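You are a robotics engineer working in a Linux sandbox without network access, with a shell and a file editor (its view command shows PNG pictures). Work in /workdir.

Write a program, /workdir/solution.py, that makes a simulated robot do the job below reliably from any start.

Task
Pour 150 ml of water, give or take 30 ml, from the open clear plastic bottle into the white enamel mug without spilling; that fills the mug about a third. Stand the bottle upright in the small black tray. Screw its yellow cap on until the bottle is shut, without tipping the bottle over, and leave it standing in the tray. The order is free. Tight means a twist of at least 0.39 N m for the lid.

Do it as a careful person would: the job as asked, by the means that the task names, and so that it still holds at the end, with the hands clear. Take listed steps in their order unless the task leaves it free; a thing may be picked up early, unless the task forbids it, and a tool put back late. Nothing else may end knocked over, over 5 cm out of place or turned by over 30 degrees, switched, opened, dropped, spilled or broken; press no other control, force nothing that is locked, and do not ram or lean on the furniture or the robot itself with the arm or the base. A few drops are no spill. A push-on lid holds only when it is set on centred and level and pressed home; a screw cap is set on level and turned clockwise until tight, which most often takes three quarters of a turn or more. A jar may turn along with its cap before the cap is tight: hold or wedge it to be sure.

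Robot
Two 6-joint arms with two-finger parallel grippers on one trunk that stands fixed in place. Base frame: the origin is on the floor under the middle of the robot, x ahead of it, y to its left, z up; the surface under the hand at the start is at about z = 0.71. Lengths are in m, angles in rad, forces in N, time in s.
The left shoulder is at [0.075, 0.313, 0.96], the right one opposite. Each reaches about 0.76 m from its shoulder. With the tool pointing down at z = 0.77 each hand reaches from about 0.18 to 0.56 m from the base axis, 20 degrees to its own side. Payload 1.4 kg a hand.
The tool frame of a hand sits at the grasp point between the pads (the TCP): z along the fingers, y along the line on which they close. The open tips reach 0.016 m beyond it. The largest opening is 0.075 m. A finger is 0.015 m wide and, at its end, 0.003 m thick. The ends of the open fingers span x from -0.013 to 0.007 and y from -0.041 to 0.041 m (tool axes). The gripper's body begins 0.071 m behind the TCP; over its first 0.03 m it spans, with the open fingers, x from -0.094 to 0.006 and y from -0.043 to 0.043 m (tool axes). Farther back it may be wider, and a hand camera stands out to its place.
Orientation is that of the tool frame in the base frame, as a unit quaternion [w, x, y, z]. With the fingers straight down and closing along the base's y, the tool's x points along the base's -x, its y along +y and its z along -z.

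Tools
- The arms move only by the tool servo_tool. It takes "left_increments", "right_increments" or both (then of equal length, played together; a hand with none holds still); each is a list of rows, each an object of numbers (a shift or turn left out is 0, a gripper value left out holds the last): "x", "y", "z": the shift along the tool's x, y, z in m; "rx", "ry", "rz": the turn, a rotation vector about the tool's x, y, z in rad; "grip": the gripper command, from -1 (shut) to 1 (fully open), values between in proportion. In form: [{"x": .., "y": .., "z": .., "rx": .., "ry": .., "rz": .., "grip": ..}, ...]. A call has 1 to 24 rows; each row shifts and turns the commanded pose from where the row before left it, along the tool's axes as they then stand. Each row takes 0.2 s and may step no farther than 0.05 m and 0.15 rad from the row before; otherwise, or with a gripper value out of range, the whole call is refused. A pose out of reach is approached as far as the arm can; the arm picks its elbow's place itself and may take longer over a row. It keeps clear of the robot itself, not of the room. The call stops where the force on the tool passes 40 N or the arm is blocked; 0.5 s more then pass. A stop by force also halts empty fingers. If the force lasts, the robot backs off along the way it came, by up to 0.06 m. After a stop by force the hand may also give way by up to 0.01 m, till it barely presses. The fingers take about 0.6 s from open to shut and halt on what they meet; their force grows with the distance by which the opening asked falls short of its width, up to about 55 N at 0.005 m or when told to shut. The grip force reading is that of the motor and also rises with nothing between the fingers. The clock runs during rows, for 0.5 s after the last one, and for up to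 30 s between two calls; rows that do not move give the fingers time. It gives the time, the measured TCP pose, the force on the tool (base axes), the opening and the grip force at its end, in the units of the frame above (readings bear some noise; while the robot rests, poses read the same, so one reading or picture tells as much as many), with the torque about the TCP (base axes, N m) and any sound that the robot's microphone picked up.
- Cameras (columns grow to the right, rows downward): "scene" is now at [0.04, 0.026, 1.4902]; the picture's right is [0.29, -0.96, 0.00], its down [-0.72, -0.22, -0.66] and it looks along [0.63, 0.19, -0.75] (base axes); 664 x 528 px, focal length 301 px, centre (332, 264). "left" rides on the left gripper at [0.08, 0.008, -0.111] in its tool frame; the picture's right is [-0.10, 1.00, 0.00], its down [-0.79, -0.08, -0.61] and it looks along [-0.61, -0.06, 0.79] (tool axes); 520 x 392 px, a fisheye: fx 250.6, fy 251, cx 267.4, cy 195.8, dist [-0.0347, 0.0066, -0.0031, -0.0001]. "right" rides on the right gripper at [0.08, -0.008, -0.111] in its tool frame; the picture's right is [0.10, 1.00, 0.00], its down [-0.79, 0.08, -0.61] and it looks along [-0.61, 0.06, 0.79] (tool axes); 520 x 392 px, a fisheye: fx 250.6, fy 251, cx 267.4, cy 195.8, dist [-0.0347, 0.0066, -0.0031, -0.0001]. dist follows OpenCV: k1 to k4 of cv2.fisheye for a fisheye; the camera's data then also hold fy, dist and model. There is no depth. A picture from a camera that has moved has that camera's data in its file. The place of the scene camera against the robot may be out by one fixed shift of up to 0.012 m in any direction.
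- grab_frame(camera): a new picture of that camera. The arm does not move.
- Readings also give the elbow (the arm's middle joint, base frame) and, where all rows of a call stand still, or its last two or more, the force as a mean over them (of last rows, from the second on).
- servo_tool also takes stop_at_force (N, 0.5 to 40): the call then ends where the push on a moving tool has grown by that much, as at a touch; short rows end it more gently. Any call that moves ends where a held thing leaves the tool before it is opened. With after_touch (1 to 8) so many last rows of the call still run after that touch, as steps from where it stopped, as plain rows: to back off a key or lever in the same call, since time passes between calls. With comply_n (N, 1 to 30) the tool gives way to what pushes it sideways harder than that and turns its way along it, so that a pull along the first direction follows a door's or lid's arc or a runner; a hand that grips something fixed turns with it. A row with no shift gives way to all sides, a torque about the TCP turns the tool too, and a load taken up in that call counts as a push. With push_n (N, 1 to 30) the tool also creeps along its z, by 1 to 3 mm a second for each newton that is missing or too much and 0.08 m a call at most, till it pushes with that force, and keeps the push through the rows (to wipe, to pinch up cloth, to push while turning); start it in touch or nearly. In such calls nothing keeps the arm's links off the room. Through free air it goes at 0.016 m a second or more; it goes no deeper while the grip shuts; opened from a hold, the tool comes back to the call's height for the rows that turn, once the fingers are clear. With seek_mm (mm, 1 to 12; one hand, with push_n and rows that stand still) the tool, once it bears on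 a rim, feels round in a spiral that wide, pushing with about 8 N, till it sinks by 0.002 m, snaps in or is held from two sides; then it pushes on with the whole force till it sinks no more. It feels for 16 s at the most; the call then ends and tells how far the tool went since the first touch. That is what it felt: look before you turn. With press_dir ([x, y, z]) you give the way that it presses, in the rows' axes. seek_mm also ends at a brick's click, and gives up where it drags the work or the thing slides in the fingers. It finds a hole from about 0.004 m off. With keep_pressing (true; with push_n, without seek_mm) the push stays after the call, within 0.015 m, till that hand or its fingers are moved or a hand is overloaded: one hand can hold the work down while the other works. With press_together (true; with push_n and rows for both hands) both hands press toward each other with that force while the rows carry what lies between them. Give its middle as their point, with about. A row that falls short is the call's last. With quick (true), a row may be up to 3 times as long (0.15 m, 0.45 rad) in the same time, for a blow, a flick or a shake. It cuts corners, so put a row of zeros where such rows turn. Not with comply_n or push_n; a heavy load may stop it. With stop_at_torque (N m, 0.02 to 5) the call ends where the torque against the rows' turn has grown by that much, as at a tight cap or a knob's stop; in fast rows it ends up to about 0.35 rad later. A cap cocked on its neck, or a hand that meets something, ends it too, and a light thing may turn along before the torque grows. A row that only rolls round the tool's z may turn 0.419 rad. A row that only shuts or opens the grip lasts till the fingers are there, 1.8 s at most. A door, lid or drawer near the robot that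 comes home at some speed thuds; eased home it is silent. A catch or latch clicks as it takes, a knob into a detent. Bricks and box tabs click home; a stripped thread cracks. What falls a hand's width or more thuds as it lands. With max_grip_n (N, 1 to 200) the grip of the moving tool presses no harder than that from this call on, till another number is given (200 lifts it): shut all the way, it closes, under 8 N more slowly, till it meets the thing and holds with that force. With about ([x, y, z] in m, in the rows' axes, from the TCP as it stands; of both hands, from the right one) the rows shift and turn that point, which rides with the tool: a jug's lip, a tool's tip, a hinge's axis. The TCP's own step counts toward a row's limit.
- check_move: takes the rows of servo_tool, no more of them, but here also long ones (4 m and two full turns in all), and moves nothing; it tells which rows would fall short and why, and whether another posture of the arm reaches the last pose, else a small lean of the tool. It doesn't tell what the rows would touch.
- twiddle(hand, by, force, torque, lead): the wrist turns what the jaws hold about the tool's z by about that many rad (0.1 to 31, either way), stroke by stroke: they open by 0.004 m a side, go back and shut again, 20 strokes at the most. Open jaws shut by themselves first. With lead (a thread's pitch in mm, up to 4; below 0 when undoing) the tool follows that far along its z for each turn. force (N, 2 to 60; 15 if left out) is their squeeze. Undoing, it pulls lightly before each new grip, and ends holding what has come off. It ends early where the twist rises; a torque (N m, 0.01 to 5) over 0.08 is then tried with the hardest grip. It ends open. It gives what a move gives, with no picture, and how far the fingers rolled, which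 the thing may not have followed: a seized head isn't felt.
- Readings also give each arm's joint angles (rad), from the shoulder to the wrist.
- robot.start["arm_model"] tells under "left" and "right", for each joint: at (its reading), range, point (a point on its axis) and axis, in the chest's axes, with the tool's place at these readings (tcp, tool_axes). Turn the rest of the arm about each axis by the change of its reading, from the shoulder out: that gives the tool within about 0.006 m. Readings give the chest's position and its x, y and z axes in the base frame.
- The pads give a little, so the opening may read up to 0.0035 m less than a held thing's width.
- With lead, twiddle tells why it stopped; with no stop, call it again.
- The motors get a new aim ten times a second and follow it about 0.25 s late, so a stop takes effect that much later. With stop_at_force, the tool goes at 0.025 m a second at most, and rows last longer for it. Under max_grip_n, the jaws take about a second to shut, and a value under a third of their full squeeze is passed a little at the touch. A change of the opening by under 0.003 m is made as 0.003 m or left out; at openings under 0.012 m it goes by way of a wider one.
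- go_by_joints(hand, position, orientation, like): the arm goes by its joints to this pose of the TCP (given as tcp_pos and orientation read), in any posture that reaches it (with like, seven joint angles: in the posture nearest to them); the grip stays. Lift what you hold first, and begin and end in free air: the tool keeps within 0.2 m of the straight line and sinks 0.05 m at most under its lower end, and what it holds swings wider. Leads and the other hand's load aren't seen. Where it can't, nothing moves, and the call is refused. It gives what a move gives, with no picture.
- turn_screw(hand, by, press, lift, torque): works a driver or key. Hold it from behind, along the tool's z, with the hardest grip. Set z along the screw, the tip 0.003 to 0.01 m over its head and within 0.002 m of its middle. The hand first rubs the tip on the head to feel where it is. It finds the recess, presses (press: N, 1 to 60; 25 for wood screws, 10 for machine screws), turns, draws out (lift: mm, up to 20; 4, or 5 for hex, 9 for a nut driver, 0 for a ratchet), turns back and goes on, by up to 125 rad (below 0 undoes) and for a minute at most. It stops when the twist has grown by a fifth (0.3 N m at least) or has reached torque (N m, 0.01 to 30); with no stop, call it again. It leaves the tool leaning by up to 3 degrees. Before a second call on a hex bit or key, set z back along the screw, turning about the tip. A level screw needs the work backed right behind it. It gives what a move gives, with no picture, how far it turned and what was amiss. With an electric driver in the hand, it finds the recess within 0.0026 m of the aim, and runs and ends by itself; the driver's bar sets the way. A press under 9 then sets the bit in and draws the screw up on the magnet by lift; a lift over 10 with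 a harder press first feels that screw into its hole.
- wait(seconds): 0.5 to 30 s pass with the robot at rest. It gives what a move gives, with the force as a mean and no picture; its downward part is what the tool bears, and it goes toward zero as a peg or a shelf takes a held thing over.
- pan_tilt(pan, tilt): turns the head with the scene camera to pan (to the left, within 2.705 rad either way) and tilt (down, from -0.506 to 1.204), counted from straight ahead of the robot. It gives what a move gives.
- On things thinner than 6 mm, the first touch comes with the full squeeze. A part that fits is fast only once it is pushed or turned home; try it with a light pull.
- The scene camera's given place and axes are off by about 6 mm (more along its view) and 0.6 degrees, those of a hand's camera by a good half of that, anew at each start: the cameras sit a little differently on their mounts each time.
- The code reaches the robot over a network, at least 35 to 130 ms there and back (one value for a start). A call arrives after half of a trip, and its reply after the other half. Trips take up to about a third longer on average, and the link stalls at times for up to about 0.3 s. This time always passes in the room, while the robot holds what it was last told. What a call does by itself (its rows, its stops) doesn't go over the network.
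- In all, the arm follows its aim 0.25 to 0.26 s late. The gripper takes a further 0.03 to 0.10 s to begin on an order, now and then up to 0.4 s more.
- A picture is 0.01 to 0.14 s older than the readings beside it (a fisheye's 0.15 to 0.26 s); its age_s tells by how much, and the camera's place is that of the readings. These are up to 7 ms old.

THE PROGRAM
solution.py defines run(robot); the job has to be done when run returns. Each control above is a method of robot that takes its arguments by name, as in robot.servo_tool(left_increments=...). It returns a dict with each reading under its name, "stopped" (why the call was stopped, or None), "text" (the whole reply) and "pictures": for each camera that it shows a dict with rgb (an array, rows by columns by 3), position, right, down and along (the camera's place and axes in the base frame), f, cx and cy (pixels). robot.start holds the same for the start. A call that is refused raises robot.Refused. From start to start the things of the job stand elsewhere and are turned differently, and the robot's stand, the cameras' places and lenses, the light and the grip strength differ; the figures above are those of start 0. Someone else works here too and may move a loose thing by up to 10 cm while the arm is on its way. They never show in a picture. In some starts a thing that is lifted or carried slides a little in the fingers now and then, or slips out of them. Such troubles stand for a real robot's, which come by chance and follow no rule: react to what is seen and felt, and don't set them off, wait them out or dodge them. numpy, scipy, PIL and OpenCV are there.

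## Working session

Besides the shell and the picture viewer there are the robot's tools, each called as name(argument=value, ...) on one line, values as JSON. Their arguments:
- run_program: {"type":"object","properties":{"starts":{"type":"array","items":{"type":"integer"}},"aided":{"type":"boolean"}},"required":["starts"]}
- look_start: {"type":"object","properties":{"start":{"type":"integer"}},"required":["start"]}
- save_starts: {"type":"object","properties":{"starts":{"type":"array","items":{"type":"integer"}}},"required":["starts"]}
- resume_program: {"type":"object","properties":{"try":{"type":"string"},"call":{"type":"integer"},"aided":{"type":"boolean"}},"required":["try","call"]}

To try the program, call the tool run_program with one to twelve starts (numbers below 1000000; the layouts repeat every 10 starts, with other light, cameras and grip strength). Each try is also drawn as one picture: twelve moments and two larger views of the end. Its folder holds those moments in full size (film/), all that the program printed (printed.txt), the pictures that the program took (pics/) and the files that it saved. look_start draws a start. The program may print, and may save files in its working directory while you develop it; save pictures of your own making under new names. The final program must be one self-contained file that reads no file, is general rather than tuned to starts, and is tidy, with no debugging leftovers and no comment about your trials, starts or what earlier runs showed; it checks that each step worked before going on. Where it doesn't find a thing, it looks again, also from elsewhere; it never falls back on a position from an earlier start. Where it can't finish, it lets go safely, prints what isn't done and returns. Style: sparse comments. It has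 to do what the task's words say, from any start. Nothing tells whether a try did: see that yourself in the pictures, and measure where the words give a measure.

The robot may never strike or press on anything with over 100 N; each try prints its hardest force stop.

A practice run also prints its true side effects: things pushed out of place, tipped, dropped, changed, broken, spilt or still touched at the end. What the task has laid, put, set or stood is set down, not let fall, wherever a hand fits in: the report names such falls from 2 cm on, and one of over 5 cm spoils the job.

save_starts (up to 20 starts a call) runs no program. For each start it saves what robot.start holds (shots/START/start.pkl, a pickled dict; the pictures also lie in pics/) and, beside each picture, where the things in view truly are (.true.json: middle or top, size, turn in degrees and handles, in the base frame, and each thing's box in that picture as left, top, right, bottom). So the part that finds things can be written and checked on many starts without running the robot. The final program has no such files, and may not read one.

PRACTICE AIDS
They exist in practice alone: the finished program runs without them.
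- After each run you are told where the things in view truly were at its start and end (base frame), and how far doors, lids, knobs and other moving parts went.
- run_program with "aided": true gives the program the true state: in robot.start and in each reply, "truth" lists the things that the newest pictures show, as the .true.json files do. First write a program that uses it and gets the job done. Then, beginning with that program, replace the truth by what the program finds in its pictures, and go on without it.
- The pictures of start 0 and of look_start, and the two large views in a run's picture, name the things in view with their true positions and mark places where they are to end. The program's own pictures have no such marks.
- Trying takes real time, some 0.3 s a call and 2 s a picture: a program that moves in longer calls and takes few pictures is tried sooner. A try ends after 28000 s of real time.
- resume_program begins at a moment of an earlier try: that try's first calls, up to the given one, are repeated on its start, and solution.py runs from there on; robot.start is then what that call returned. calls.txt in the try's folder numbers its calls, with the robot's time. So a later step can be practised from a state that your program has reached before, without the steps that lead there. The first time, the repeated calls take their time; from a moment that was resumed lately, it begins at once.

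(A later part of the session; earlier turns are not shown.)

View /workdir/dev/m0.png

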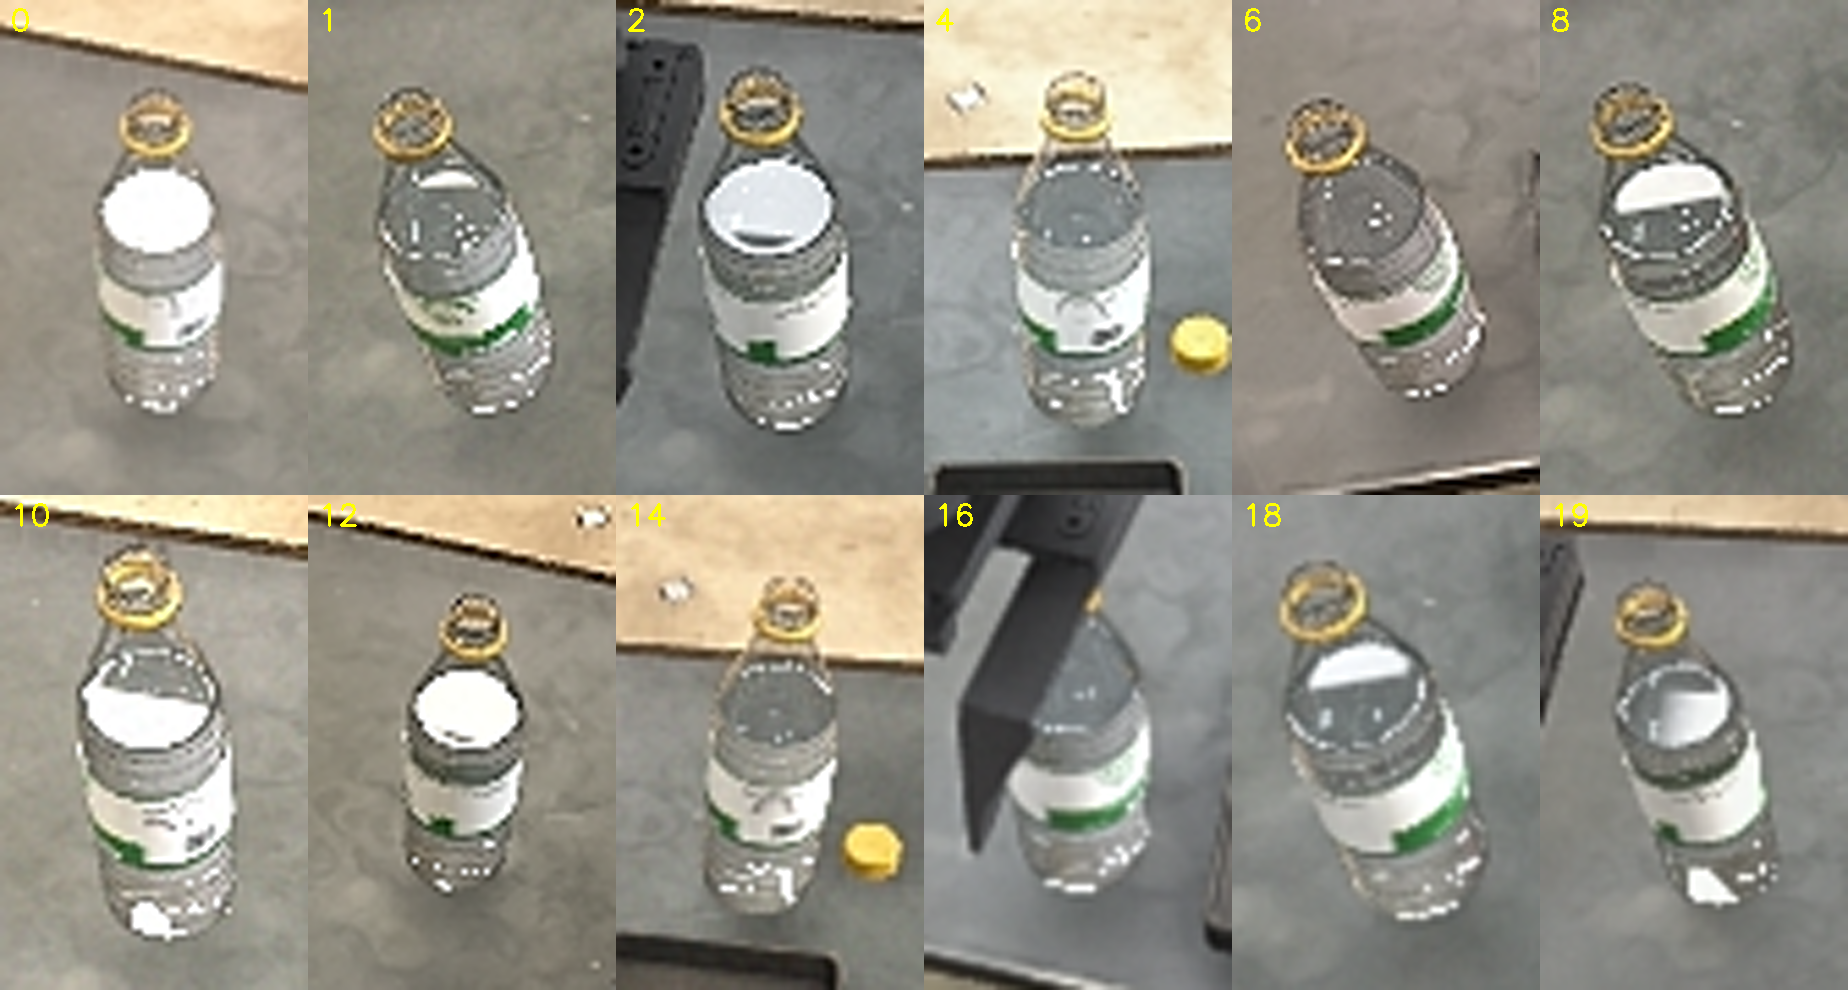

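View /workdir/dev/m1.png

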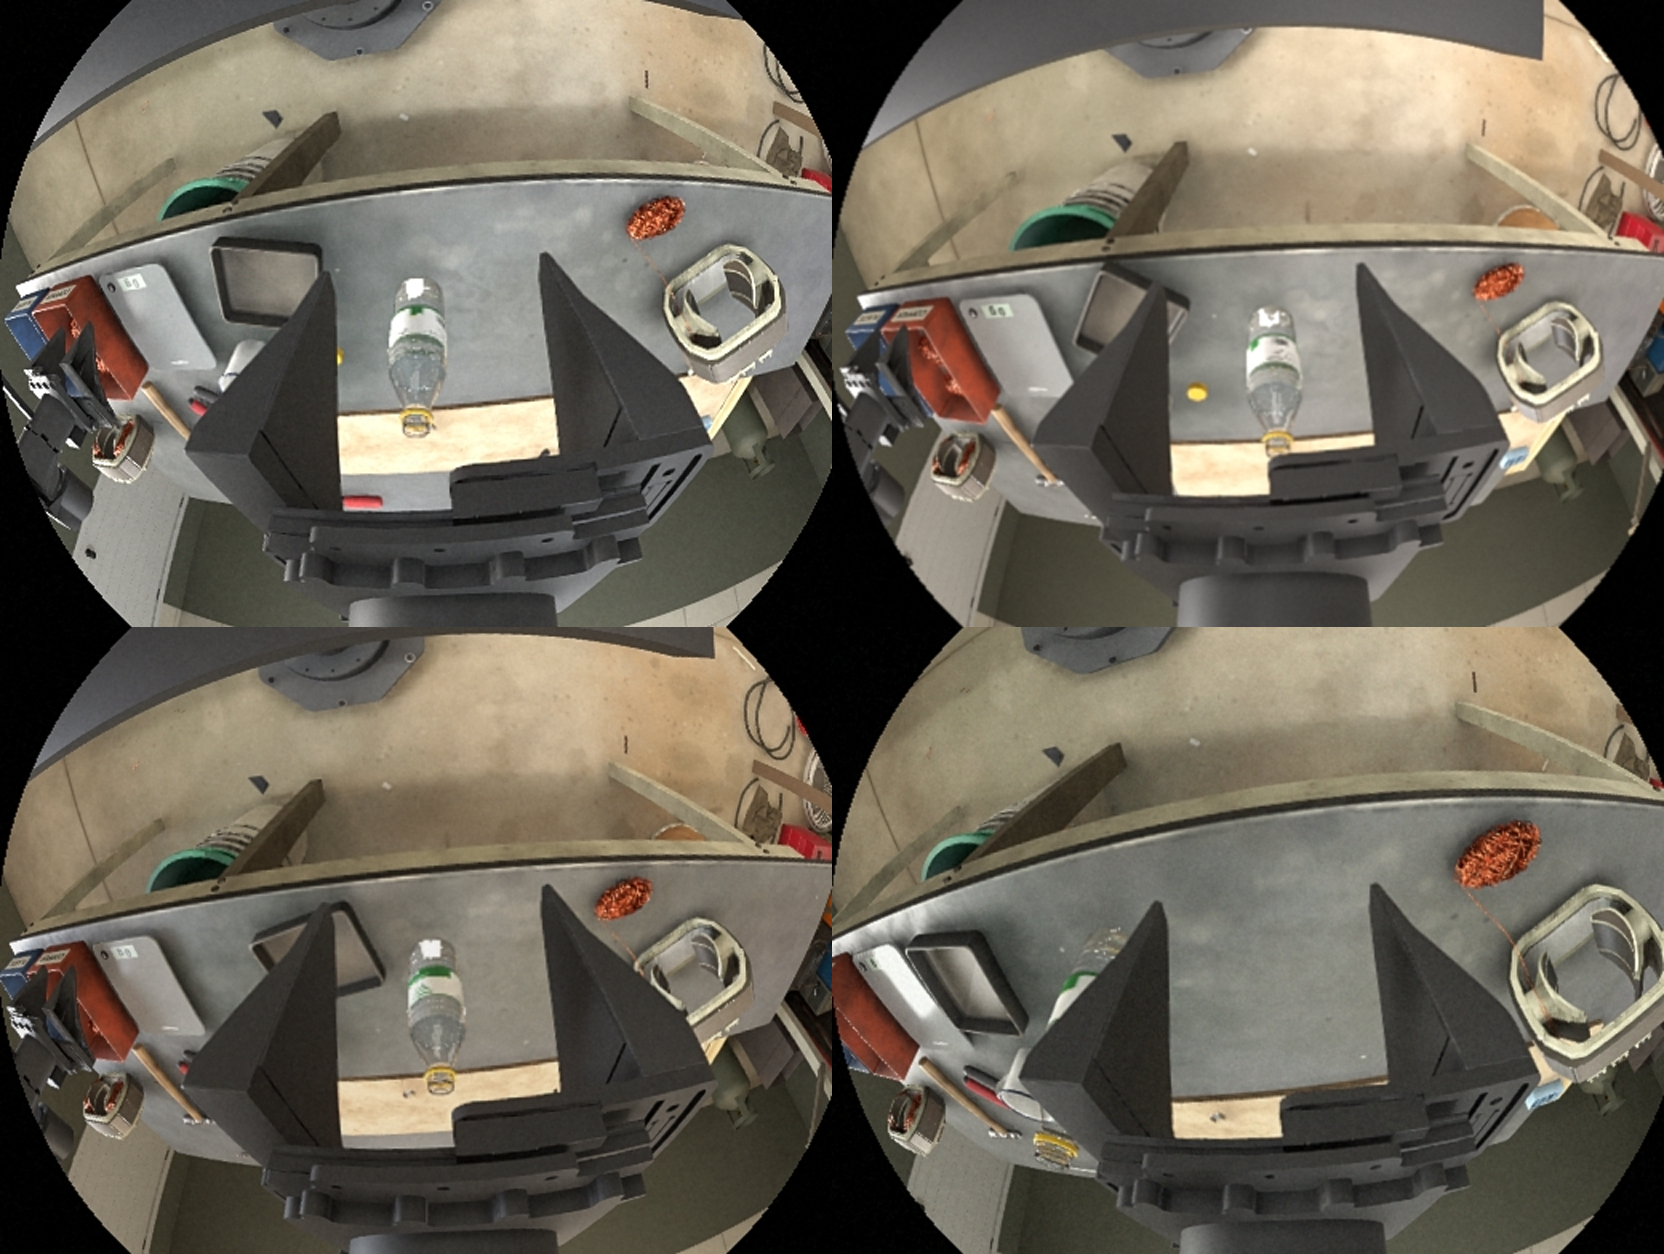

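```bash
cd /workdir; cat > solution.py <<'EOF'
import time, pickle
import numpy as np

def show(tag, r):
    print('==', tag, {k: (v if k not in ('pictures',) else list(v)) for k, v in r.items() if k not in ('text', 'arm_model', 'truth')})
    print(r['text'][:1500])
    if 'truth' in r:
        t = r['truth']
        print('TRUTH', type(t), str(t)[:3000])

def run(robot):
    print([a for a in dir(robot) if not a.startswith('_')])
    show('start', robot.start)
    t = time.time()
    r = robot.servo_tool(right_increments=[{'z': -0.04}] * 3)
    print('real', time.time() - t)
    show('servo', r)
    for i in range(3):
        t = time.time()
        r = robot.servo_tool(right_increments=[{'z': 0.0}])
        print('real', time.time() - t, r['time_s'], r['right_tcp_pos'], r['right_orientation'])
    for i in range(4):
        r = robot.servo_tool(right_increments=[{'z': -0.002}])
        print(r['time_s'], r['right_tcp_pos'], r['right_orientation'])
    t = time.time()
    r = robot.check_move(right_increments=[{'x': -0.3}])
    print('real', time.time() - t)
    show('check', r)
    t = time.time()
    r = robot.go_by_joints(hand='right', position=[0.35, -0.3, 1.0], orientation=[0, 0, 1, 0])
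    print('real', time.time() - t)
    show('gbj', r)
    t = time.time()
    r = robot.pan_tilt(pan=0.05, tilt=0.9)
    print('real', time.time() - t)
    show('pan', r)
    t = time.time()
    r = robot.grab_frame(camera='scene')
    print('real', time.time() - t)
    show('grab', r)
    t = time.time()
    r = robot.wait(seconds=1)
    print('real', time.time() - t)
    show('wait', r)
EOF
```

```text
(no output)
```

run_program(starts=[0], aided=true)

```text
start 0: the program ran to its end; ended at 10 s after 13 calls; force stops 0; side effects: none; picture: runs/002_start0/film.png
truly, at the start (base frame, m): water bottle middle [0.539, 0.193, 0.816], turned -158.0 degrees; enamel mug middle [0.624, -0.088, 0.75], turned -89.0 degrees; small tray middle [0.489, -0.07, 0.725], turned 99.0 degrees; scrap scale tare button middle [0.429, -0.32, 0.729], slid to -0.0 (shut 0.0, open 0.002); scrap scale middle [0.515, -0.265, 0.719], turned -90.0 degrees; finished copper bundle middle [0.5, -0.46, 0.737], turned -105.0 degrees; copper bin middle [0.52, -0.455, 0.752], turned -90.0 degrees; finished copper bundle middle [0.585, -0.45, 0.737], turned -80.0 degrees; copper wire ball middle [0.421, 0.487, 0.728], turned -62.0 degrees; plain winding frame middle [0.5, 0.581, 0.791], turned -53.0 degrees; plastic bin middle [0.52, -0.625, 0.752], turned -90.0 degrees; nearly stripped stator middle [0.533, 0.606, 0.791], turned -53.0 degrees; pliers handle middle [0.769, -0.212, 0.721], turned to 0.0 degrees (shut 0.0, open 32.0); copper wire middle [0.557, 0.544, 0.771]; terminal winding frame middle [0.566, 0.631, 0.792], turned -53.0 degrees; lid middle [0.62, 0.03, 0.716], turned -90.0 degrees
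truly, at the end (base frame, m): water bottle middle [0.539, 0.193, 0.816], turned -158.0 degrees; enamel mug middle [0.624, -0.088, 0.75], turned -89.0 degrees; small tray middle [0.489, -0.07, 0.725], turned 99.0 degrees; scrap scale tare button middle [0.429, -0.32, 0.729], slid to -0.0 (shut 0.0, open 0.002); scrap scale middle [0.515, -0.265, 0.719], turned -90.0 degrees; finished copper bundle middle [0.5, -0.46, 0.737], turned -105.0 degrees; copper bin middle [0.52, -0.455, 0.752], turned -90.0 degrees; copper wire ball middle [0.421, 0.487, 0.728], turned -62.0 degrees; plain winding frame middle [0.5, 0.581, 0.791], turned -53.0 degrees; finished copper bundle middle [0.585, -0.45, 0.737], turned -80.0 degrees; nearly stripped stator middle [0.533, 0.606, 0.791], turned -53.0 degrees; copper wire middle [0.557, 0.544, 0.771]; terminal winding frame middle [0.566, 0.631, 0.792], turned -53.0 degrees
truly, parts that move: scrap scale tare button slides from 0 (shut) to 2 (open) mm: -0 at the start, -0 to -0 on the way, -0 at the end; pliers handle turns from 0 (shut) to 32 (open) degrees: 0 at the start, 0 to 0 on the way, 0 at the end
.9986]
right_orientation: [-0.006, -0.002, 1.0, -0.002]
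right_ft_force: [3.7, 0.4, 2.0]
right_mean force: [3.99, 0.34, 1.43]
right_wrist_torque: [-0.03, 0.08, 0.04]
right_gripper_width: 0.075
right_gripper_force: 0.1
right_joint angles: [0.002, 0.253, 0.0, 1.468, 1.431, 1.574, -0.003]
right_elbow: [0.1461, -0.3, 1.2161]
chest position: [-0.0001, 0.0001, 0.9601]
chest axes: [[1.0, 0.0, 0.0], [0.0, 1.0, 0.0], [0.0, 0.0, 1.0]]
head pan, tilt: [0.051, 0.901]
TRUTH <class 'list'> [{'name': 'water bottle', 'centre': [0.539, 0.193, 0.816], 'size': [0.064, 0.064, 0.213], 'yaw': -158.0, 'tilt': 0, 'foot_top_z': [0.71, 0.923]}, {'name': 'enamel mug', 'centre': [0.624, -0.088, 0.75], 'size': [0.118, 0.086, 0.08], 'yaw': -89.0, 'tilt': 0, 'foot_top_z': [0.71, 0.79], 'handles': [[0.626, -0.145, 0.761]]}, {'name': 'small tray', 'centre': [0.489, -0.07, 0.725], 'size': [0.15, 0.13, 0.03], 'yaw': 99.0, 'tilt': 0, 'foot_top_z': [0.71, 0.74]}, {'name': 'scrap scale tare button', 'centre': [0.429, -0.32, 0.729], 'handles': [[0.429, -0.32, 0.731]], 'moves': 'slides', 'axis': [0.0, 0.0, -1.0], 'now': -0.0, 'shut_open': [0.0, 0.002]}, {'name': 'scrap scale', 'centre': [0.515, -0.265, 0.719], 'size': [0.17, 0.22, 0.018], 'yaw': -90.0, 'tilt': 0, 'foot_top_z': [0.71, 0.728]}, {'name': 'finished copper bundle', 'centre': [0.5, -0.46, 0.737], 'size': [0.101, 0.05, 0.046], 'yaw': -105.0, 'tilt': 0, 'foot_top_z': [0.714, 0.76]}, {'name': 'copper bin', 'centre': [0.52, -0.455, 0.752], 'size': [0.15, 0.235, 0.085], 'yaw': -90.0, 'tilt': 0, 'foot_top_z': [0.71, 0.795]}, {'name': 'copper wire ball', 'centre': [0.421, 0.487, 0.728], 'size': [0.083, 0.043, 0.035], 'yaw': -62.0, 'tilt': 0, 'foot_top_z': [0.71, 0.745]}, {'name': 'plain winding frame', 'centre': [0.5, 0.581, 0.791], 'size': [0.169, 0.03, 0.149], 'yaw': -53.0, 'tilt': 0, 'foot_top_z': [0.716, 0.865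]}, {'name': 'finished copper bundle', 'centre': [0.585, -0.45, 0.737], 'size': [0.101, 0.05, 0.046], 'yaw': -80.0, 'tilt': 0, 'foot_top_z': [0.714, 0.76]}, {'name': 'nearly stripped stator', 'centre': [0.533, 0.606, 0.791], 'size': [0.182, 0.052, 0.161], 'yaw': -53.0, 'tilt': 0, 'foot_top_z': [0.71, 0.871]}, {'name': 'copper wire', 'centre': [0.557, 0.544, 0.771], 'corners': [[0.61, 0.581, 0.784], [0.609, 0.584, 0.785], [0.445, 0.45, 0.727], [0.445, 0.45, 0.727]], 'top_z': 0.811}, {'name': 'terminal winding frame', 'centre': [0.566, 0.631, 0.792], 'size': [0.169, 0.03, 0.152], 'yaw': -53.0, 'tilt': 0, 'foot_top_z': [0.716, 0.868]}]
```

```bash
cd /workdir; ls -R runs/002_start0 | head -40; cat runs/002_start0/calls.txt; grep -v '^TRUTH' runs/002_start0/printed.txt | grep -v -E '^(left_|right_|chest|head|time_s)' | cut -c1-900
```

```text
runs/002_start0:
calls.txt
film
film.png
pics
printed.txt
solution.py

runs/002_start0/film:
00_0s.png
01_0s.png
02_6s.png
03_6s.png
04_6s.png
05_6s.png
06_9s.png
07_9s.png
08_9s.png
09_9s.png
10_10s.png
11_10s.png

runs/002_start0/pics:
000_left.json
000_left.png
000_right.json
000_right.png
000_scene.json
000_scene.png
013_scene.json
013_scene.png
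1 1.2 s servo_tool
2 1.9 s servo_tool
3 2.7 s servo_tool
4 3.4 s servo_tool
5 4.2 s servo_tool
6 4.9 s servo_tool
7 5.7 s servo_tool
8 6.4 s servo_tool
9 6.5 s check_move
10 7.4 s go_by_joints
11 8.7 s pan_tilt
12 8.7 s grab_frame
13 10.2 s wait
['Refused', 'start']
== start {'stopped': None, 'time_s': 0.0, 'left_tcp_pos': [0.236, 0.4862, 1.0301], 'left_orientation': [-0.003, -0.002, 1.0, 0.005], 'left_ft_force': [0.4, -0.2, 0.4], 'left_wrist_torque': [0.0, 0.03, 0.0], 'left_gripper_width': 0.075, 'left_gripper_force': 0.1, 'left_joint angles': [-0.696, 0.075, 0.0, 1.55, 1.513, 1.583, -0.693], 'left_elbow': [0.09, 0.325, 1.2231], 'right_tcp_pos': [0.3979, -0.3003, 0.8844], 'right_orientation': [0.001, -0.004, 1.0, -0.003], 'right_ft_force': [0.6, 0.3, 0.6], 'right_wrist_torque': [0.0, -0.01, -0.01], 'right_gripper_width': 0.075, 'right_gripper_force': 0.0, 'right_joint angles': [0.003, 0.468, 0.0, 1.627, 1.044, 1.578, -0.005], 'right_elbow': [0.199, -0.2989, 1.1962], 'chest position': [-0.0001, 0.0001, 0.9601], 'chest axes': [[1.0, 0.0, 0.0], [0.0, 1.0, 0.0], [0.0, 0.0, 1.0]], 'head pan, tilt': [0.293, 0.852], 'pictures': ['scene', 'right', 'left']}
real 0.6024022102355957
== servo {'stopped': None, 'time_s': 1.2, 'left_tcp_pos': [0.236, 0.4862, 1.0301], 'left_orientation': [-0.003, -0.002, 1.0, 0.005], 'left_ft_force': [0.2, -0.4, -0.2], 'left_wrist_torque': [0.0, 0.0, 0.0], 'left_gripper_width': 0.075, 'left_gripper_force': 0.0, 'left_joint angles': [-0.696, 0.075, 0.0, 1.55, 1.513, 1.583, -0.693], 'left_elbow': [0.09, 0.325, 1.2231], 'right_tcp_pos': [0.3974, -0.2987, 1.0041], 'right_orientation': [0.002, -0.006, 1.0, -0.004], 'right_ft_force': [-8.4, -0.8, -4.9], 'right_wrist_torque': [-0.01, -0.08, 0.04], 'right_gripper_width': 0.075, 'right_gripper_force': 0.0, 'right_joint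 angles': [0.009, 0.44, 0.0, 1.189, 1.51, 1.578, -0.003], 'right_elbow': [0.193, -0.2989, 1.199], "right joints allow a turn about the tool's z of": [2.094, -2.094], 'chest position': [-0.0001, 0.0001, 0.9601], 'chest axes': [[1.0, 0.0, 0.0], [0.0, 1.0, 0.0], [0.0, 0.0, 1.0]], 'hea
right joints allow a turn about the tool's z of: [2.094, -2.094]
real 0.33975815773010254 1.9 [0.3974, -0.2985, 1.0045] [0.003, -0.006, 1.0, -0.004]
real 0.3165273666381836 2.7 [0.3975, -0.2985, 1.0045] [0.003, -0.006, 1.0, -0.004]
real 0.3765134811401367 3.4 [0.3975, -0.2985, 1.0045] [0.003, -0.006, 1.0, -0.004]
4.2 [0.3979, -0.2984, 1.0078] [0.004, -0.006, 1.0, -0.003]
4.9 [0.3969, -0.2986, 1.0089] [0.003, -0.006, 1.0, -0.003]
5.7 [0.3965, -0.299, 1.0094] [0.002, -0.006, 1.0, -0.003]
6.4 [0.3964, -0.2992, 1.0095] [0.002, -0.005, 1.0, -0.003]
real 0.10864567756652832
== check {'stopped': None, 'right hand would fall short': 'row 1 (row 1: joint 4 at its end (1 is at the shoulder); short by 0.301 m and 0.0 rad; no clear posture reaches the last pose from here)', 'pictures': []}
right hand would fall short: row 1 (row 1: joint 4 at its end (1 is at the shoulder); short by 0.301 m and 0.0 rad; no clear posture reaches the last pose from here)
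real 0.4078521728515625
== gbj {'stopped': None, 'time_s': 7.4, 'left_tcp_pos': [0.236, 0.4862, 1.0301], 'left_orientation': [-0.003, -0.002, 1.0, 0.005], 'left_ft_force': [0.1, 0.3, -0.4], 'left_wrist_torque': [0.03, -0.01, -0.02], 'left_gripper_width': 0.075, 'left_gripper_force': 0.1, 'left_joint angles': [-0.696, 0.075, 0.0, 1.55, 1.513, 1.583, -0.693], 'left_elbow': [0.09, 0.325, 1.2231], 'right_tcp_pos': [0.3512, -0.3001, 0.9989], 'right_orientation': [-0.004, -0.003, 1.0, -0.002], 'right_ft_force': [6.5, 1.6, 3.1], 'right_wrist_torque': [-0.05, 0.04, -0.01], 'right_gripper_width': 0.075, 'right_gripper_force': 0.1, 'right_joint angles': [0.002, 0.253, 0.0, 1.466, 1.431, 1.574, -0.003], 'right_elbow': [0.1461, -0.3, 1.2161], 'chest position': [-0.0001, 0.0001, 0.9601], 'chest axes': [[1.0, 0.0, 0.0], [0.0, 1.0, 0.0], [0.0, 0.0, 1.0]], 'head pan, tilt': [0.293, 0.852], 'pictures': []}
real 0.4582245349884033
== pan {'stopped': None, 'time_s': 8.7, 'left_tcp_pos': [0.236, 0.4862, 1.0301], 'left_orientation': [-0.003, -0.002, 1.0, 0.005], 'left_ft_force': [0.6, 0.4, 0.1], 'left_wrist_torque': [0.0, 0.0, 0.01], 'left_gripper_width': 0.075, 'left_gripper_force': 0.1, 'left_joint angles': [-0.696, 0.075, 0.0, 1.55, 1.513, 1.583, -0.693], 'left_elbow': [0.09, 0.325, 1.2231], 'right_tcp_pos': [0.3504, -0.3001, 0.9986], 'right_orientation': [-0.006, -0.002, 1.0, -0.002], 'right_ft_force': [4.7, 1.4, 1.2], 'right_wrist_torque': [-0.03, 0.06, 0.02], 'right_gripper_width': 0.075, 'right_gripper_force': 0.1, 'right_joint angles': [0.002, 0.253, 0.0, 1.468, 1.431, 1.574, -0.003], 'right_elbow': [0.1461, -0.3, 1.2161], 'chest position': [-0.0001, 0.0001, 0.9601], 'chest axes': [[1.0, 0.0, 0.0], [0.0, 1.0, 0.0], [0.0, 0.0, 1.0]], 'head pan, tilt': [0.051, 0.901], 'pictures': []}
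real 0.4328327178955078
== grab {'stopped': None, 'taken': '', 'pictures': ['scene']}
taken
real 0.3763160705566406
== wait {'stopped': None, 'time_s': 10.2, 'left_tcp_pos': [0.236, 0.4862, 1.0301], 'left_orientation': [-0.003, -0.002, 1.0, 0.005], 'left_ft_force': [1.2, 0.5, -0.1], 'left_mean force': [-0.02, -0.16, -0.1], 'left_wrist_torque': [-0.02, 0.01, -0.03], 'left_gripper_width': 0.075, 'left_gripper_force': 0.1, 'left_joint angles': [-0.696, 0.075, 0.0, 1.55, 1.513, 1.583, -0.693], 'left_elbow': [0.09, 0.325, 1.2231], 'right_tcp_pos': [0.3504, -0.3001, 0.9986], 'right_orientation': [-0.006, -0.002, 1.0, -0.002], 'right_ft_force': [3.7, 0.4, 2.0], 'right_mean force': [3.99, 0.34, 1.43], 'right_wrist_torque': [-0.03, 0.08, 0.04], 'right_gripper_width': 0.075, 'right_gripper_force': 0.1, 'right_joint angles': [0.002, 0.253, 0.0, 1.468, 1.431, 1.574, -0.003], 'right_elbow': [0.1461, -0.3, 1.2161], 'chest position': [-0.0001, 0.0001, 0.9601], 'chest axes': [[1.0, 0.0, 0.0], [0.0, 1.0, 0.0], [0.0, 0
```

```bash
cd /workdir; cat > dev/kin0.py <<'EOF'
import pickle, numpy as np
from scipy.spatial.transform import Rotation as Rot
np.set_printoptions(precision=4, suppress=True, linewidth=160)
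def zero(m, ref):
    J=[0,1,3,4,5,6]
    pts=np.array(m['point'])[J]; ax=np.array(m['axis'])[J]; at=np.array(m['at'])[J]
    ax/=np.linalg.norm(ax,axis=1)[:,None]
    T=np.eye(4); P=[];A=[]
    for i in range(6):
        P.append(T[:3,:3]@pts[i]+T[:3,3]); A.append(T[:3,:3]@ax[i])
        R=Rot.from_rotvec(ax[i]*(ref[i]-at[i])).as_matrix()
        D=np.eye(4); D[:3,:3]=R; D[:3,3]=pts[i]-R@pts[i]
        T=T@D
    return np.array(P),np.array(A),T[:3,:3]@m['tcp']+T[:3,3],T[:3,:3]@np.array(m['tool_axes']).T
for s in [0,1,4,18]:
    d=pickle.load(open(f'shots/{s}/start.pkl','rb'))
    for h in ['left','right']:
        P,A,t,R=zero(d['arm_model'][h],[0,0,np.pi/2,0,np.pi/2,0])
        print(s,h); print(np.hstack([P,A])); print(t); print(R.ravel())
EOF
python3 dev/kin0.py
```

```text
0 left
[[ 0.06    0.3    -0.0409  0.      0.     -1.    ]
 [ 0.08    0.2999  0.      0.      1.      0.    ]
 [ 0.08    0.2999  0.264   0.      1.      0.    ]
 [ 0.325   0.2999  0.324   0.      1.      0.    ]
 [ 0.399   0.3     0.3634  0.     -0.      1.    ]
 [ 0.4343  0.3     0.324  -1.      0.0001  0.0001]]
[0.5653 0.2999 0.28  ]
[-0.0001  0.0001  1.      0.      1.     -0.0001 -1.     -0.     -0.0001]
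0 right
[[ 0.06   -0.3    -0.0409  0.      0.      1.    ]
 [ 0.08   -0.3     0.     -0.0001  1.      0.    ]
 [ 0.08   -0.2999  0.264  -0.0001  1.      0.    ]
 [ 0.325  -0.3     0.324  -0.0001  1.      0.    ]
 [ 0.399  -0.3     0.3635 -0.     -0.     -1.    ]
 [ 0.4343 -0.3     0.324   1.     -0.     -0.0001]]
[ 0.5653 -0.3     0.28  ]
[-0.     -0.      1.      0.      1.     -0.     -1.     -0.     -0.0001]
1 left
[[ 0.06    0.3    -0.0409  0.      0.     -1.    ]
 [ 0.08    0.3     0.     -0.0001  1.      0.    ]
 [ 0.08    0.3     0.264  -0.0001  1.      0.    ]
 [ 0.325   0.3     0.324  -0.0001  1.     -0.    ]
 [ 0.399   0.3     0.3636 -0.     -0.      1.    ]
 [ 0.4343  0.3     0.3241 -1.     -0.0001  0.0001]]
[0.5653 0.3001 0.2801]
[-0.     -0.0001  1.      0.0001  1.      0.0001 -1.      0.0002 -0.0001]
1 right
[[ 0.06   -0.3    -0.0409  0.      0.      1.    ]
 [ 0.08   -0.3     0.     -0.      1.      0.    ]
 [ 0.08   -0.3     0.264  -0.      1.     -0.    ]
 [ 0.325  -0.2999  0.3241 -0.      1.     -0.    ]
 [ 0.399  -0.3     0.3635  0.0001  0.     -1.    ]
 [ 0.4343 -0.3     0.3241  1.      0.0001  0.0001]]
[ 0.5653 -0.2999  0.28  ]
[ 0.0002 -0.      1.      0.0001  1.      0.0001 -1.0001  0.0001  0.0001]
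4 left
[[ 0.06    0.3    -0.0409  0.      0.     -1.    ]
 [ 0.08    0.3     0.     -0.0001  1.      0.    ]
 [ 0.08    0.3     0.264  -0.0001  1.     -0.    ]
 [ 0.325   0.3     0.324  -0.0001  1.      0.    ]
 [ 0.3989  0.3     0.3634 -0.     -0.      1.    ]
 [ 0.4343  0.3     0.3239 -1.     -0.     -0.0001]]
[0.5653 0.3    0.28  ]
[ 0.0001 -0.      1.     -0.      1.      0.     -1.     -0.      0.0001]
4 right
[[ 0.06   -0.3    -0.0409  0.      0.      1.    ]
 [ 0.08   -0.3     0.      0.0001  1.      0.    ]
 [ 0.08   -0.3     0.264   0.0001  1.     -0.    ]
 [ 0.325  -0.3     0.3239  0.0001  1.     -0.    ]
 [ 0.399  -0.3     0.3634 -0.0001 -0.     -1.    ]
 [ 0.4343 -0.3001  0.324   1.     -0.     -0.0001]]
[ 0.5652 -0.3001  0.2799]
[-0.0001  0.0001  1.     -0.      1.     -0.     -1.     -0.     -0.0001]
18 left
[[ 0.06    0.3    -0.0409  0.      0.     -1.    ]
 [ 0.08    0.3     0.      0.      1.      0.    ]
 [ 0.08    0.3     0.264   0.      1.      0.    ]
 [ 0.325   0.2999  0.324   0.      1.     -0.    ]
 [ 0.3991  0.3     0.3635  0.0001 -0.      1.    ]
 [ 0.4343  0.3     0.324  -1.      0.0001  0.0002]]
[0.5653 0.2999 0.2799]
[-0.0001  0.      1.     -0.      1.     -0.0001 -1.      0.     -0.0002]
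18 right
[[ 0.06   -0.3    -0.0409  0.      0.      1.    ]
 [ 0.08   -0.3    -0.     -0.      1.      0.    ]
 [ 0.08   -0.3     0.264  -0.      1.      0.    ]
 [ 0.3249 -0.3     0.3241 -0.      1.      0.    ]
 [ 0.3989 -0.3     0.3636  0.0002  0.     -1.    ]
 [ 0.4342 -0.3     0.3241  1.      0.0001  0.0003]]
[ 0.5653 -0.3     0.2802]
[ 0.0002 -0.0001  1.     -0.0001  1.      0.0001 -1.     -0.      0.0003]
```

```bash
cd /workdir; cat > dev/base.py <<'EOF'
import time
import cv2
import numpy as np
from scipy import ndimage
from scipy.optimize import least_squares
from scipy.spatial.transform import Rotation

UP = np.array([0.0, 0.0, 1.0])
DEG = np.pi / 180
LEVEL_TOOL = np.array([[0.0, 0.0, 1.0], [0.0, 1.0, 0.0], [-1.0, 0.0, 0.0]])

SHOULDER, UPPER_ARM, FOREARM, WRIST = 0.02, 0.264, (0.245, 0.06), 0.074
HAND = np.array([0.044, 0.0, 0.1663])
JOINT_LOW = np.array([-2.5, -1.536, 0.035, -1.536, -1.536, -2.059])
JOINT_HIGH = np.array([2.5, 2.059, 3.054, 1.536, 1.536, 2.059])


def unit(v):
    v = np.asarray(v, float)
    return v / np.linalg.norm(v, axis=-1, keepdims=True)


def turn(vector):
    return Rotation.from_rotvec(vector).as_matrix()


def turn_vector(matrix):
    return Rotation.from_matrix(matrix).as_rotvec()


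def heading(angle):
    return np.array([np.cos(angle), np.sin(angle), 0.0])


def pose(position, axes=np.eye(3)):
    t = np.eye(4)
    t[:3, :3], t[:3, 3] = axes, position
    return t


def apply(t, points):
    return np.asarray(points) @ t[:3, :3].T + t[:3, 3]


def inverse(t):
    return pose(-t[:3, :3].T @ t[:3, 3], t[:3, :3].T)


def shifted(t, shift):
    return pose(t[:3, 3] + shift, t[:3, :3])


def turned_about(t, point, vector):
    r = turn(vector)
    return pose(point + r @ (t[:3, 3] - point), r @ t[:3, :3])


def tool_axes(yaw, pitch, roll=0.0):
    return turn(yaw * UP) @ turn([0, pitch, 0]) @ turn([roll, 0, 0]) @ LEVEL_TOOL


def blend(a, b, s):
    r = a[:3, :3] @ turn(s * turn_vector(a[:3, :3].T @ b[:3, :3]))
    return pose((1 - s) * a[:3, 3] + s * b[:3, 3], r)


def joints_for(base, t):
    w = t[:3, 3] - t[:3, :3] @ HAND - base
    yaw = np.arctan2(w[1], w[0])
    m = turn(-yaw * UP) @ t[:3, :3] @ LEVEL_TOOL.T
    pitch, swing, roll = np.arctan2(-m[2, 0], m[0, 0]), np.arcsin(np.clip(m[1, 0], -1, 1)), np.arctan2(-m[1, 2], m[1, 1])
    out, up = np.hypot(w[0], w[1]) - SHOULDER - WRIST * np.cos(pitch), w[2] + WRIST * np.sin(pitch)
    span, fore = np.hypot(out, up), np.hypot(*FOREARM)
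    slack = UPPER_ARM + fore - span
    span = np.clip(span, 0.02, UPPER_ARM + fore)
    at_shoulder = np.arccos(np.clip((UPPER_ARM ** 2 + span ** 2 - fore ** 2) / (2 * UPPER_ARM * span), -1, 1))
    at_elbow = np.arccos(np.clip((UPPER_ARM ** 2 + fore ** 2 - span ** 2) / (2 * UPPER_ARM * fore), -1, 1))
    lean = np.arctan2(out, up) - at_shoulder
    elbow = np.pi - at_elbow + np.arctan2(FOREARM[1], FOREARM[0])
    q = np.array([yaw, lean, elbow, pitch - (lean + elbow - np.pi / 2), swing, roll])
    return q, min(slack, 0.1 * np.min(q - JOINT_LOW), 0.1 * np.min(JOINT_HIGH - q))


def chain(base, q):
    t = pose(base, turn(q[0] * UP)) @ pose([SHOULDER, 0, 0], turn([0, q[1], 0]))
    frames = [t]
    for offset, vector in (([0, 0, UPPER_ARM], [0, q[2] - np.pi / 2, 0]), ([FOREARM[0], 0, FOREARM[1]], [0, q[3], 0]),
                           ([WRIST, 0, 0], [0, 0, q[4]]), ([0, 0, 0], [q[5], 0, 0])):
        t = t @ pose(offset, turn(vector))
        frames.append(t)
    frames.append(t @ pose(LEVEL_TOOL @ HAND, LEVEL_TOOL))
    return frames
EOF
cat > dev/reach.py <<'EOF'
exec(open('dev/base.py').read())
import pickle
np.set_printoptions(precision=3, suppress=True, linewidth=160)
B={'left':np.array([.06,.3,.96]),'right':np.array([.06,-.3,.96])}
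d=pickle.load(open('shots/2/start.pkl','rb'))
for h in B:
    w,x,y,z=d[h+'_orientation']
    T=pose(d[h+'_tcp_pos'],Rotation.from_quat([x,y,z,w]).as_matrix())
    q,m=joints_for(B[h],T)
    print(q,m,d[h+'_joint angles'],np.abs(chain(B[h],q)[-1]-T).max())
LAY=[((.539,.193),(.624,-.088),(.489,-.07),(.62,.03)),((.521,.209),(.72,-.045),(.523,.005),(.67,.08)),((.524,.126),(.618,-.137),(.473,-.071),(.62,-.02)),
((.538,.203),(.687,-.024),(.516,.005),(.67,.08)),((.651,-.007),(.72,-.195),(.507,.011),(.67,-.07)),((.547,.179),(.72,-.145),(.527,.026),(.67,-.02)),
((.453,.178),(.607,-.116),(.486,.049),(.62,-.02)),((.533,.28),(.72,-.045),(.525,.017),(.67,.08)),((.533,.135),(.72,-.095),(.543,-.087),(.67,.03)),((.555,.235),(.72,-.045),(.495,-.004),(.67,.08))]
for i,(b,m,t,c) in enumerate(LAY):
  for h in B:
    out=[]
    for p in (15,25):
        def best(xy,z,p):
            az=np.arctan2(xy[1]-B[h][1],xy[0]-B[h][0])
            return joints_for(B[h],pose([*xy,z],tool_axes(az,p*DEG)))[1]
        out+= [best(b,.81,p),best(t,.815,p)]
        for sgn in (1,-1):
            bb=-9
            for yaw in np.arange(-90,91,5)*DEG:
                ms=[]
                for tilt,zz in ((40,.92),(65,.86),(88,.83)):
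                    T=pose(np.array([*m,zz-.113]),tool_axes(yaw,p*DEG))
                    T=turned_about(T,np.array([*m,zz]),sgn*tilt*DEG*heading(yaw))
                    ms.append(joints_for(B[h],T)[1])
                if min(ms)>bb: bb=min(ms); by=yaw
            out+=[bb,by/DEG]
    az=np.arctan2(c[1]-B[h][1],c[0]-B[h][0])
    cp=[p for p in range(90,0,-5) if joints_for(B[h],pose([*c,.725],tool_axes(az,p*DEG)))[1]>0.01][:1]
    print(i,h[0],np.array(out),'cap pitch',cp)
EOF
python3 dev/reach.py
```

```text
[-0.446  0.12   1.488  1.529 -0.006 -0.442] 0.0007484192222315445 [0.445, 0.12, 0.0, 1.487, 1.529, 1.564, 0.442] 3.3306690738754696e-16
[-0.003  0.465  1.631  1.043 -0.008 -0.005] 0.04925279871602622 [-0.003, 0.466, 0.0, 1.63, 1.044, 1.578, -0.005] 3.673276960380889e-16
0 l [  0.028   0.052   0.053 -10.      0.053 -55.      0.065   0.086   0.04  -35.      0.04  -35.   ] cap pitch [55]
0 r [  0.067   0.029   0.051 -25.      0.051  65.      0.048   0.065   0.051 -30.      0.051  70.   ] cap pitch [45]
1 l [  0.022   0.047   0.    -15.      0.    -40.      0.059   0.082  -0.018 -25.     -0.018 -30.   ] cap pitch [45]
1 r [ 0.068  0.049  0.036 30.     0.036 10.     0.049  0.083  0.018 20.     0.018 20.   ] cap pitch [20]
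2 l [  0.03    0.049   0.035 -30.      0.035 -50.      0.066   0.083   0.017 -35.      0.017 -40.   ] cap pitch [50]
2 r [  0.071   0.024   0.05  -40.      0.051  70.      0.104   0.062   0.05  -45.      0.05   75.   ] cap pitch [55]
3 l [  0.027   0.046   0.038 -15.      0.038 -40.      0.064   0.08    0.02  -25.      0.02  -30.   ] cap pitch [45]
3 r [ 0.061  0.047  0.053 45.     0.053  0.     0.041  0.081  0.04  25.     0.039 20.   ] cap pitch [20]
4 l [  0.084   0.042  -0.078 -25.     -0.078 -45.      0.069   0.077  -0.096 -35.     -0.096 -40.   ] cap pitch [25]
4 r [  0.082   0.046   0.052  45.      0.053 -25.      0.076   0.08    0.053  20.      0.053   0.   ] cap pitch [45]
5 l [  0.032   0.045  -0.049 -25.     -0.049 -45.      0.068   0.08   -0.068 -35.     -0.068 -35.   ] cap pitch [35]
5 r [  0.072   0.053   0.053  40.      0.053 -15.      0.052   0.087   0.046  15.      0.046  10.   ] cap pitch [40]
6 l [  0.001   0.031   0.053 -20.      0.053 -55.      0.044   0.067   0.037 -35.      0.037 -40.   ] cap pitch [50]
6 r [  0.068   0.048   0.051 -35.      0.05   75.      0.101   0.082   0.05  -45.      0.05   80.   ] cap pitch [55]
7 l [  0.023   0.046   0.    -15.      0.    -40.      0.06    0.08   -0.018 -25.     -0.018 -30.   ] cap pitch [45]
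7 r [ 0.007  0.051  0.036 30.     0.036 10.    -0.013  0.085  0.018 20.     0.018 20.   ] cap pitch [20]
8 l [  0.031   0.069  -0.023 -20.     -0.023 -40.      0.067   0.102  -0.042 -30.     -0.042 -30.   ] cap pitch [40]
8 r [ 0.076  0.041  0.052 30.     0.052  5.     0.093  0.076  0.034 20.     0.034 15.   ] cap pitch [35]
9 l [  0.031   0.042   0.    -15.      0.    -40.      0.067   0.077  -0.018 -25.     -0.018 -30.   ] cap pitch [45]
9 r [ 0.026  0.04   0.036 30.     0.036 10.     0.006  0.076  0.018 20.     0.018 20.   ] cap pitch [20]
```

```bash
cd /workdir; cat > dev/arm0.py <<'EOF'

import pickle, json
np.set_printoptions(precision=4, suppress=True, linewidth=170)

class Arm:
    def __init__(self, rig, side):
        self.rig, self.side = rig, side
        model = rig.robot.start['arm_model'][side]
        self.base = np.array(rig.state['chest position']) + [model['point'][0][0], model['point'][0][1], 0.0]

    def read(self, name):
        return self.rig.state[self.side + '_' + name]

    @property
    def tool(self):
        w, x, y, z = self.read('orientation')
        return pose(self.read('tcp_pos'), Rotation.from_quat([x, y, z, w]).as_matrix())

    def bearing(self, p):
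        return np.arctan2(p[1] - self.base[1], p[0] - self.base[0])

    def rows(self, poses, speed=0.2, rate=0.7, start=None):
        rows, last = [], self.tool if start is None else start
        for t in poses:
            d = inverse(last) @ t
            n = int(np.ceil(max(np.linalg.norm(d[:3, 3]) / (0.2 * speed), np.linalg.norm(turn_vector(d[:3, :3])) / (0.2 * rate), 1e-6)))
            prev = last
            for k in range(1, n + 1):
                nxt = blend(last, t, k / n)
                d = inverse(prev) @ nxt
                rows.append(dict(zip(('x', 'y', 'z', 'rx', 'ry', 'rz'), map(float, np.r_[d[:3, 3], turn_vector(d[:3, :3])]))))
                prev = nxt
            last = t
        return rows

    def play(self, rows, **options):
        for i in range(0, len(rows), 24):
            r = self.rig.call('servo_tool', **{self.side + '_increments': rows[i:i + 24]}, **options)
            if r['stopped']:
                print('STOPPED', self.side, r['stopped'])
                return r['stopped']

    def move(self, *poses, speed=0.2, rate=0.7, **options):
        return self.play(self.rows(poses, speed, rate), **options)

    def jump(self, t):
        x, y, z, w = Rotation.from_matrix(t[:3, :3]).as_quat()
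        return self.rig.call('go_by_joints', hand=self.side, position=t[:3, 3].tolist(), orientation=[w, x, y, z])

    def grip(self, value, **options):
        return self.play([{'grip': value}], **options)


class Rig:
    def __init__(self, robot):
        self.robot, self.state = robot, dict(robot.start)
        self.left, self.right = Arm(self, 'left'), Arm(self, 'right')
        self.shots = []

    def call(self, name, **args):
        r = getattr(self.robot, name)(**args)
        self.state.update(r)
        return r

    def snap(self, camera, tag=''):
        r = self.robot.grab_frame(camera=camera)
        p = r['pictures'][camera]
        self.shots.append(dict(tag=tag, camera=camera, pic=p, truth=r.get('truth'), state={k: v for k, v in self.state.items() if k not in ('pictures', 'truth', 'text', 'arm_model')}))
        if r.get('truth'): self.state['truth'] = r['truth']
        return p

    def dump(self):
        pickle.dump(self.shots, open('shots.pkl', 'wb'))

    def true(self, name):
        return next((t for t in self.state['truth'] if t['name'] == name), None)
EOF
cat > dev/e1.py <<'EOF'

def run(robot):
    rig = Rig(robot)
    L, R = rig.left, rig.right
    b = np.array(rig.true('water bottle')['centre']); m = np.array(rig.true('enamel mug')['centre']); c = np.array(rig.true('lid')['centre'])
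    try:
        az = R.bearing(b)
        R.jump(pose([0.40, -0.25, 1.0], tool_axes(0.3, 50 * DEG)))
        rig.snap('scene', 'park'); rig.snap('right', 'park')
        L.jump(pose([0.40, 0.40, 1.02], tool_axes(-0.2, 50 * DEG)))
        rig.snap('left', 'park')
        for dist, z in ((0.2, 0.90), (0.13, 0.85), (0.08, 0.825)):
            T = pose(np.array([b[0], b[1], z]) - dist * heading(az), tool_axes(az, 20 * DEG))
            print(joints_for(R.base, T))
            R.move(T)
            rig.call('wait', seconds=0.5)
            print('err', R.tool[:3, 3] - T[:3, 3], turn_vector(R.tool[:3, :3] @ T[:3, :3].T) / DEG)
            rig.snap('right', f'd{dist}'); rig.snap('scene', f'd{dist}')
        for yaw, p, pos in ((-1.2, 35, [0.45, 0.36, 0.95]), (-1.2, 30, [0.42, 0.34, 0.88]), (-1.3, 60, [0.40, 0.25, 1.0])):
            T = pose(pos, tool_axes(yaw, p * DEG))
            print(joints_for(L.base, T))
            L.move(T); rig.call('wait', seconds=0.5)
            rig.snap('left', 'side')
    finally:
        rig.dump()
EOF
cat dev/base.py dev/arm0.py dev/e1.py > solution.py
```

```text
(no output)
```

run_program(starts=[0], aided=true)

```text
start 0: the program ran to its end; ended at 18 s after 26 calls; force stops 0; side effects: none; picture: runs/003_start0/film.png
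truly, at the start (base frame, m): water bottle middle [0.539, 0.193, 0.816], turned -158.0 degrees; enamel mug middle [0.624, -0.088, 0.75], turned -89.0 degrees; small tray middle [0.489, -0.07, 0.725], turned 99.0 degrees; scrap scale tare button middle [0.429, -0.32, 0.729], slid to -0.0 (shut 0.0, open 0.002); scrap scale middle [0.515, -0.265, 0.719], turned -90.0 degrees; finished copper bundle middle [0.5, -0.46, 0.737], turned -105.0 degrees; copper bin middle [0.52, -0.455, 0.752], turned -90.0 degrees; finished copper bundle middle [0.585, -0.45, 0.737], turned -80.0 degrees; copper wire ball middle [0.421, 0.487, 0.728], turned -62.0 degrees; plain winding frame middle [0.5, 0.581, 0.791], turned -53.0 degrees; plastic bin middle [0.52, -0.625, 0.752], turned -90.0 degrees; nearly stripped stator middle [0.533, 0.606, 0.791], turned -53.0 degrees; pliers handle middle [0.769, -0.212, 0.721], turned to 0.0 degrees (shut 0.0, open 32.0); copper wire middle [0.557, 0.544, 0.771]; terminal winding frame middle [0.566, 0.631, 0.792], turned -53.0 degrees; lid middle [0.62, 0.03, 0.716], turned -90.0 degrees
truly, at the end (base frame, m): water bottle middle [0.539, 0.193, 0.816], turned -158.0 degrees; enamel mug middle [0.624, -0.088, 0.75], turned -89.0 degrees; small tray middle [0.489, -0.07, 0.725], turned 99.0 degrees; lid middle [0.62, 0.03, 0.716], turned -90.0 degrees; spring clip middle [0.813, 0.158, 0.726], turned -60.0 degrees; copper wire ball middle [0.421, 0.487, 0.728], turned -62.0 degrees; copper wire middle [0.557, 0.544, 0.771]; plain winding frame middle [0.5, 0.581, 0.791], turned -53.0 degrees; scrap scale middle [0.515, -0.265, 0.719], turned -90.0 degrees; nearly stripped stator middle [0.533, 0.606, 0.791], turned -53.0 degrees
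truly, parts that move: scrap scale tare button slides from 0 (shut) to 2 (open) mm: -0 at the start, -0 to -0 on the way, -0 at the end; pliers handle turns from 0 (shut) to 32 (open) degrees: 0 at the start, 0 to 0 on the way, 0 at the end
(array([ 0.7996,  0.333 ,  2.3075, -0.7207,  0.    , -0.    ]), np.float64(0.07465094647249985))
err [-0.0038  0.0003  0.0012] [0.1732 0.2012 0.6775]
(array([ 0.7996,  0.6721,  2.011 , -0.7633,  0.    , -0.    ]), np.float64(0.07727416602532258))
err [0.0007 0.0013 0.003 ] [ 0.2915 -0.0546  0.2201]
(array([ 0.7996,  0.87  ,  1.7459, -0.696 ,  0.    , -0.    ]), np.float64(0.0839965225124007))
err [0.0005 0.0009 0.0039] [ 0.61   -0.4704  0.0179]
(array([ 0.4368,  0.4878,  1.4752,  1.2725, -0.9568,  1.6855]), np.float64(0.026351555172713037))
(array([ 0.4527,  0.4724,  1.8373,  0.9725, -1.0414,  1.7334]), np.float64(0.03255597036772815))
(array([-0.0204,  0.1693,  1.5675,  1.2405, -0.4995,  1.2376]), np.float64(0.029545334629799094))
```

```bash
cd /workdir; ls runs/003_start0; cat > dev/mont.py <<'EOF'
import sys, pickle, cv2, numpy as np, glob
def mont(ims, cols, out='dev/m0.png'):
    h=max(i.shape[0] for i in ims); w=max(i.shape[1] for i in ims)
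    rows=(len(ims)+cols-1)//cols
    M=np.zeros((rows*h,cols*w,3),np.uint8)
    for k,i in enumerate(ims):
        if i.ndim==2: i=np.dstack([i]*3)
        M[k//cols*h:k//cols*h+i.shape[0],k%cols*w:k%cols*w+i.shape[1]]=i
    cv2.imwrite(out,M)
def bgr(s,scale=1,crop=None,txt=None):
    im=(s['pic'] if 'pic' in s else s)['rgb'][:,:,::-1]
    if crop is not None:
        x0,y0,x1,y1=[int(v) for v in crop]; im=im[max(y0,0):y1,max(x0,0):x1]
    im=cv2.resize(np.ascontiguousarray(im),None,fx=scale,fy=scale,interpolation=cv2.INTER_CUBIC if scale>1 else cv2.INTER_AREA)
    cv2.putText(im,txt if txt is not None else s.get('tag',''),(5,18),0,.55,(0,255,255),2)
    return im
def load(run):
    return pickle.load(open(glob.glob(f'runs/{int(run):03d}_*/shots.pkl')[0],'rb'))
if __name__=='__main__':
    S=load(sys.argv[1])
    if len(sys.argv)==2:
        for i,s in enumerate(S): print(i,s['camera'],s['tag'])
    else:
        idx=eval(sys.argv[2]); cols=int(sys.argv[3]); sc=float(sys.argv[4]); crop=eval(sys.argv[5]) if len(sys.argv)>5 else None
        mont([bgr(S[i],sc,crop,f"{i} {S[i]['tag']}") for i in idx],cols)
EOF
python3 dev/mont.py 3; python3 dev/mont.py 3 "[1,3,5,7,2,9,10,11]" 4 0.95
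```

```text
calls.txt
film
film.png
pics
printed.txt
shots.pkl
solution.py
0 scene park
1 right park
2 left park
3 right d0.2
4 scene d0.2
5 right d0.13
6 scene d0.13
7 right d0.08
8 scene d0.08
9 left side
10 left side
11 left side
```

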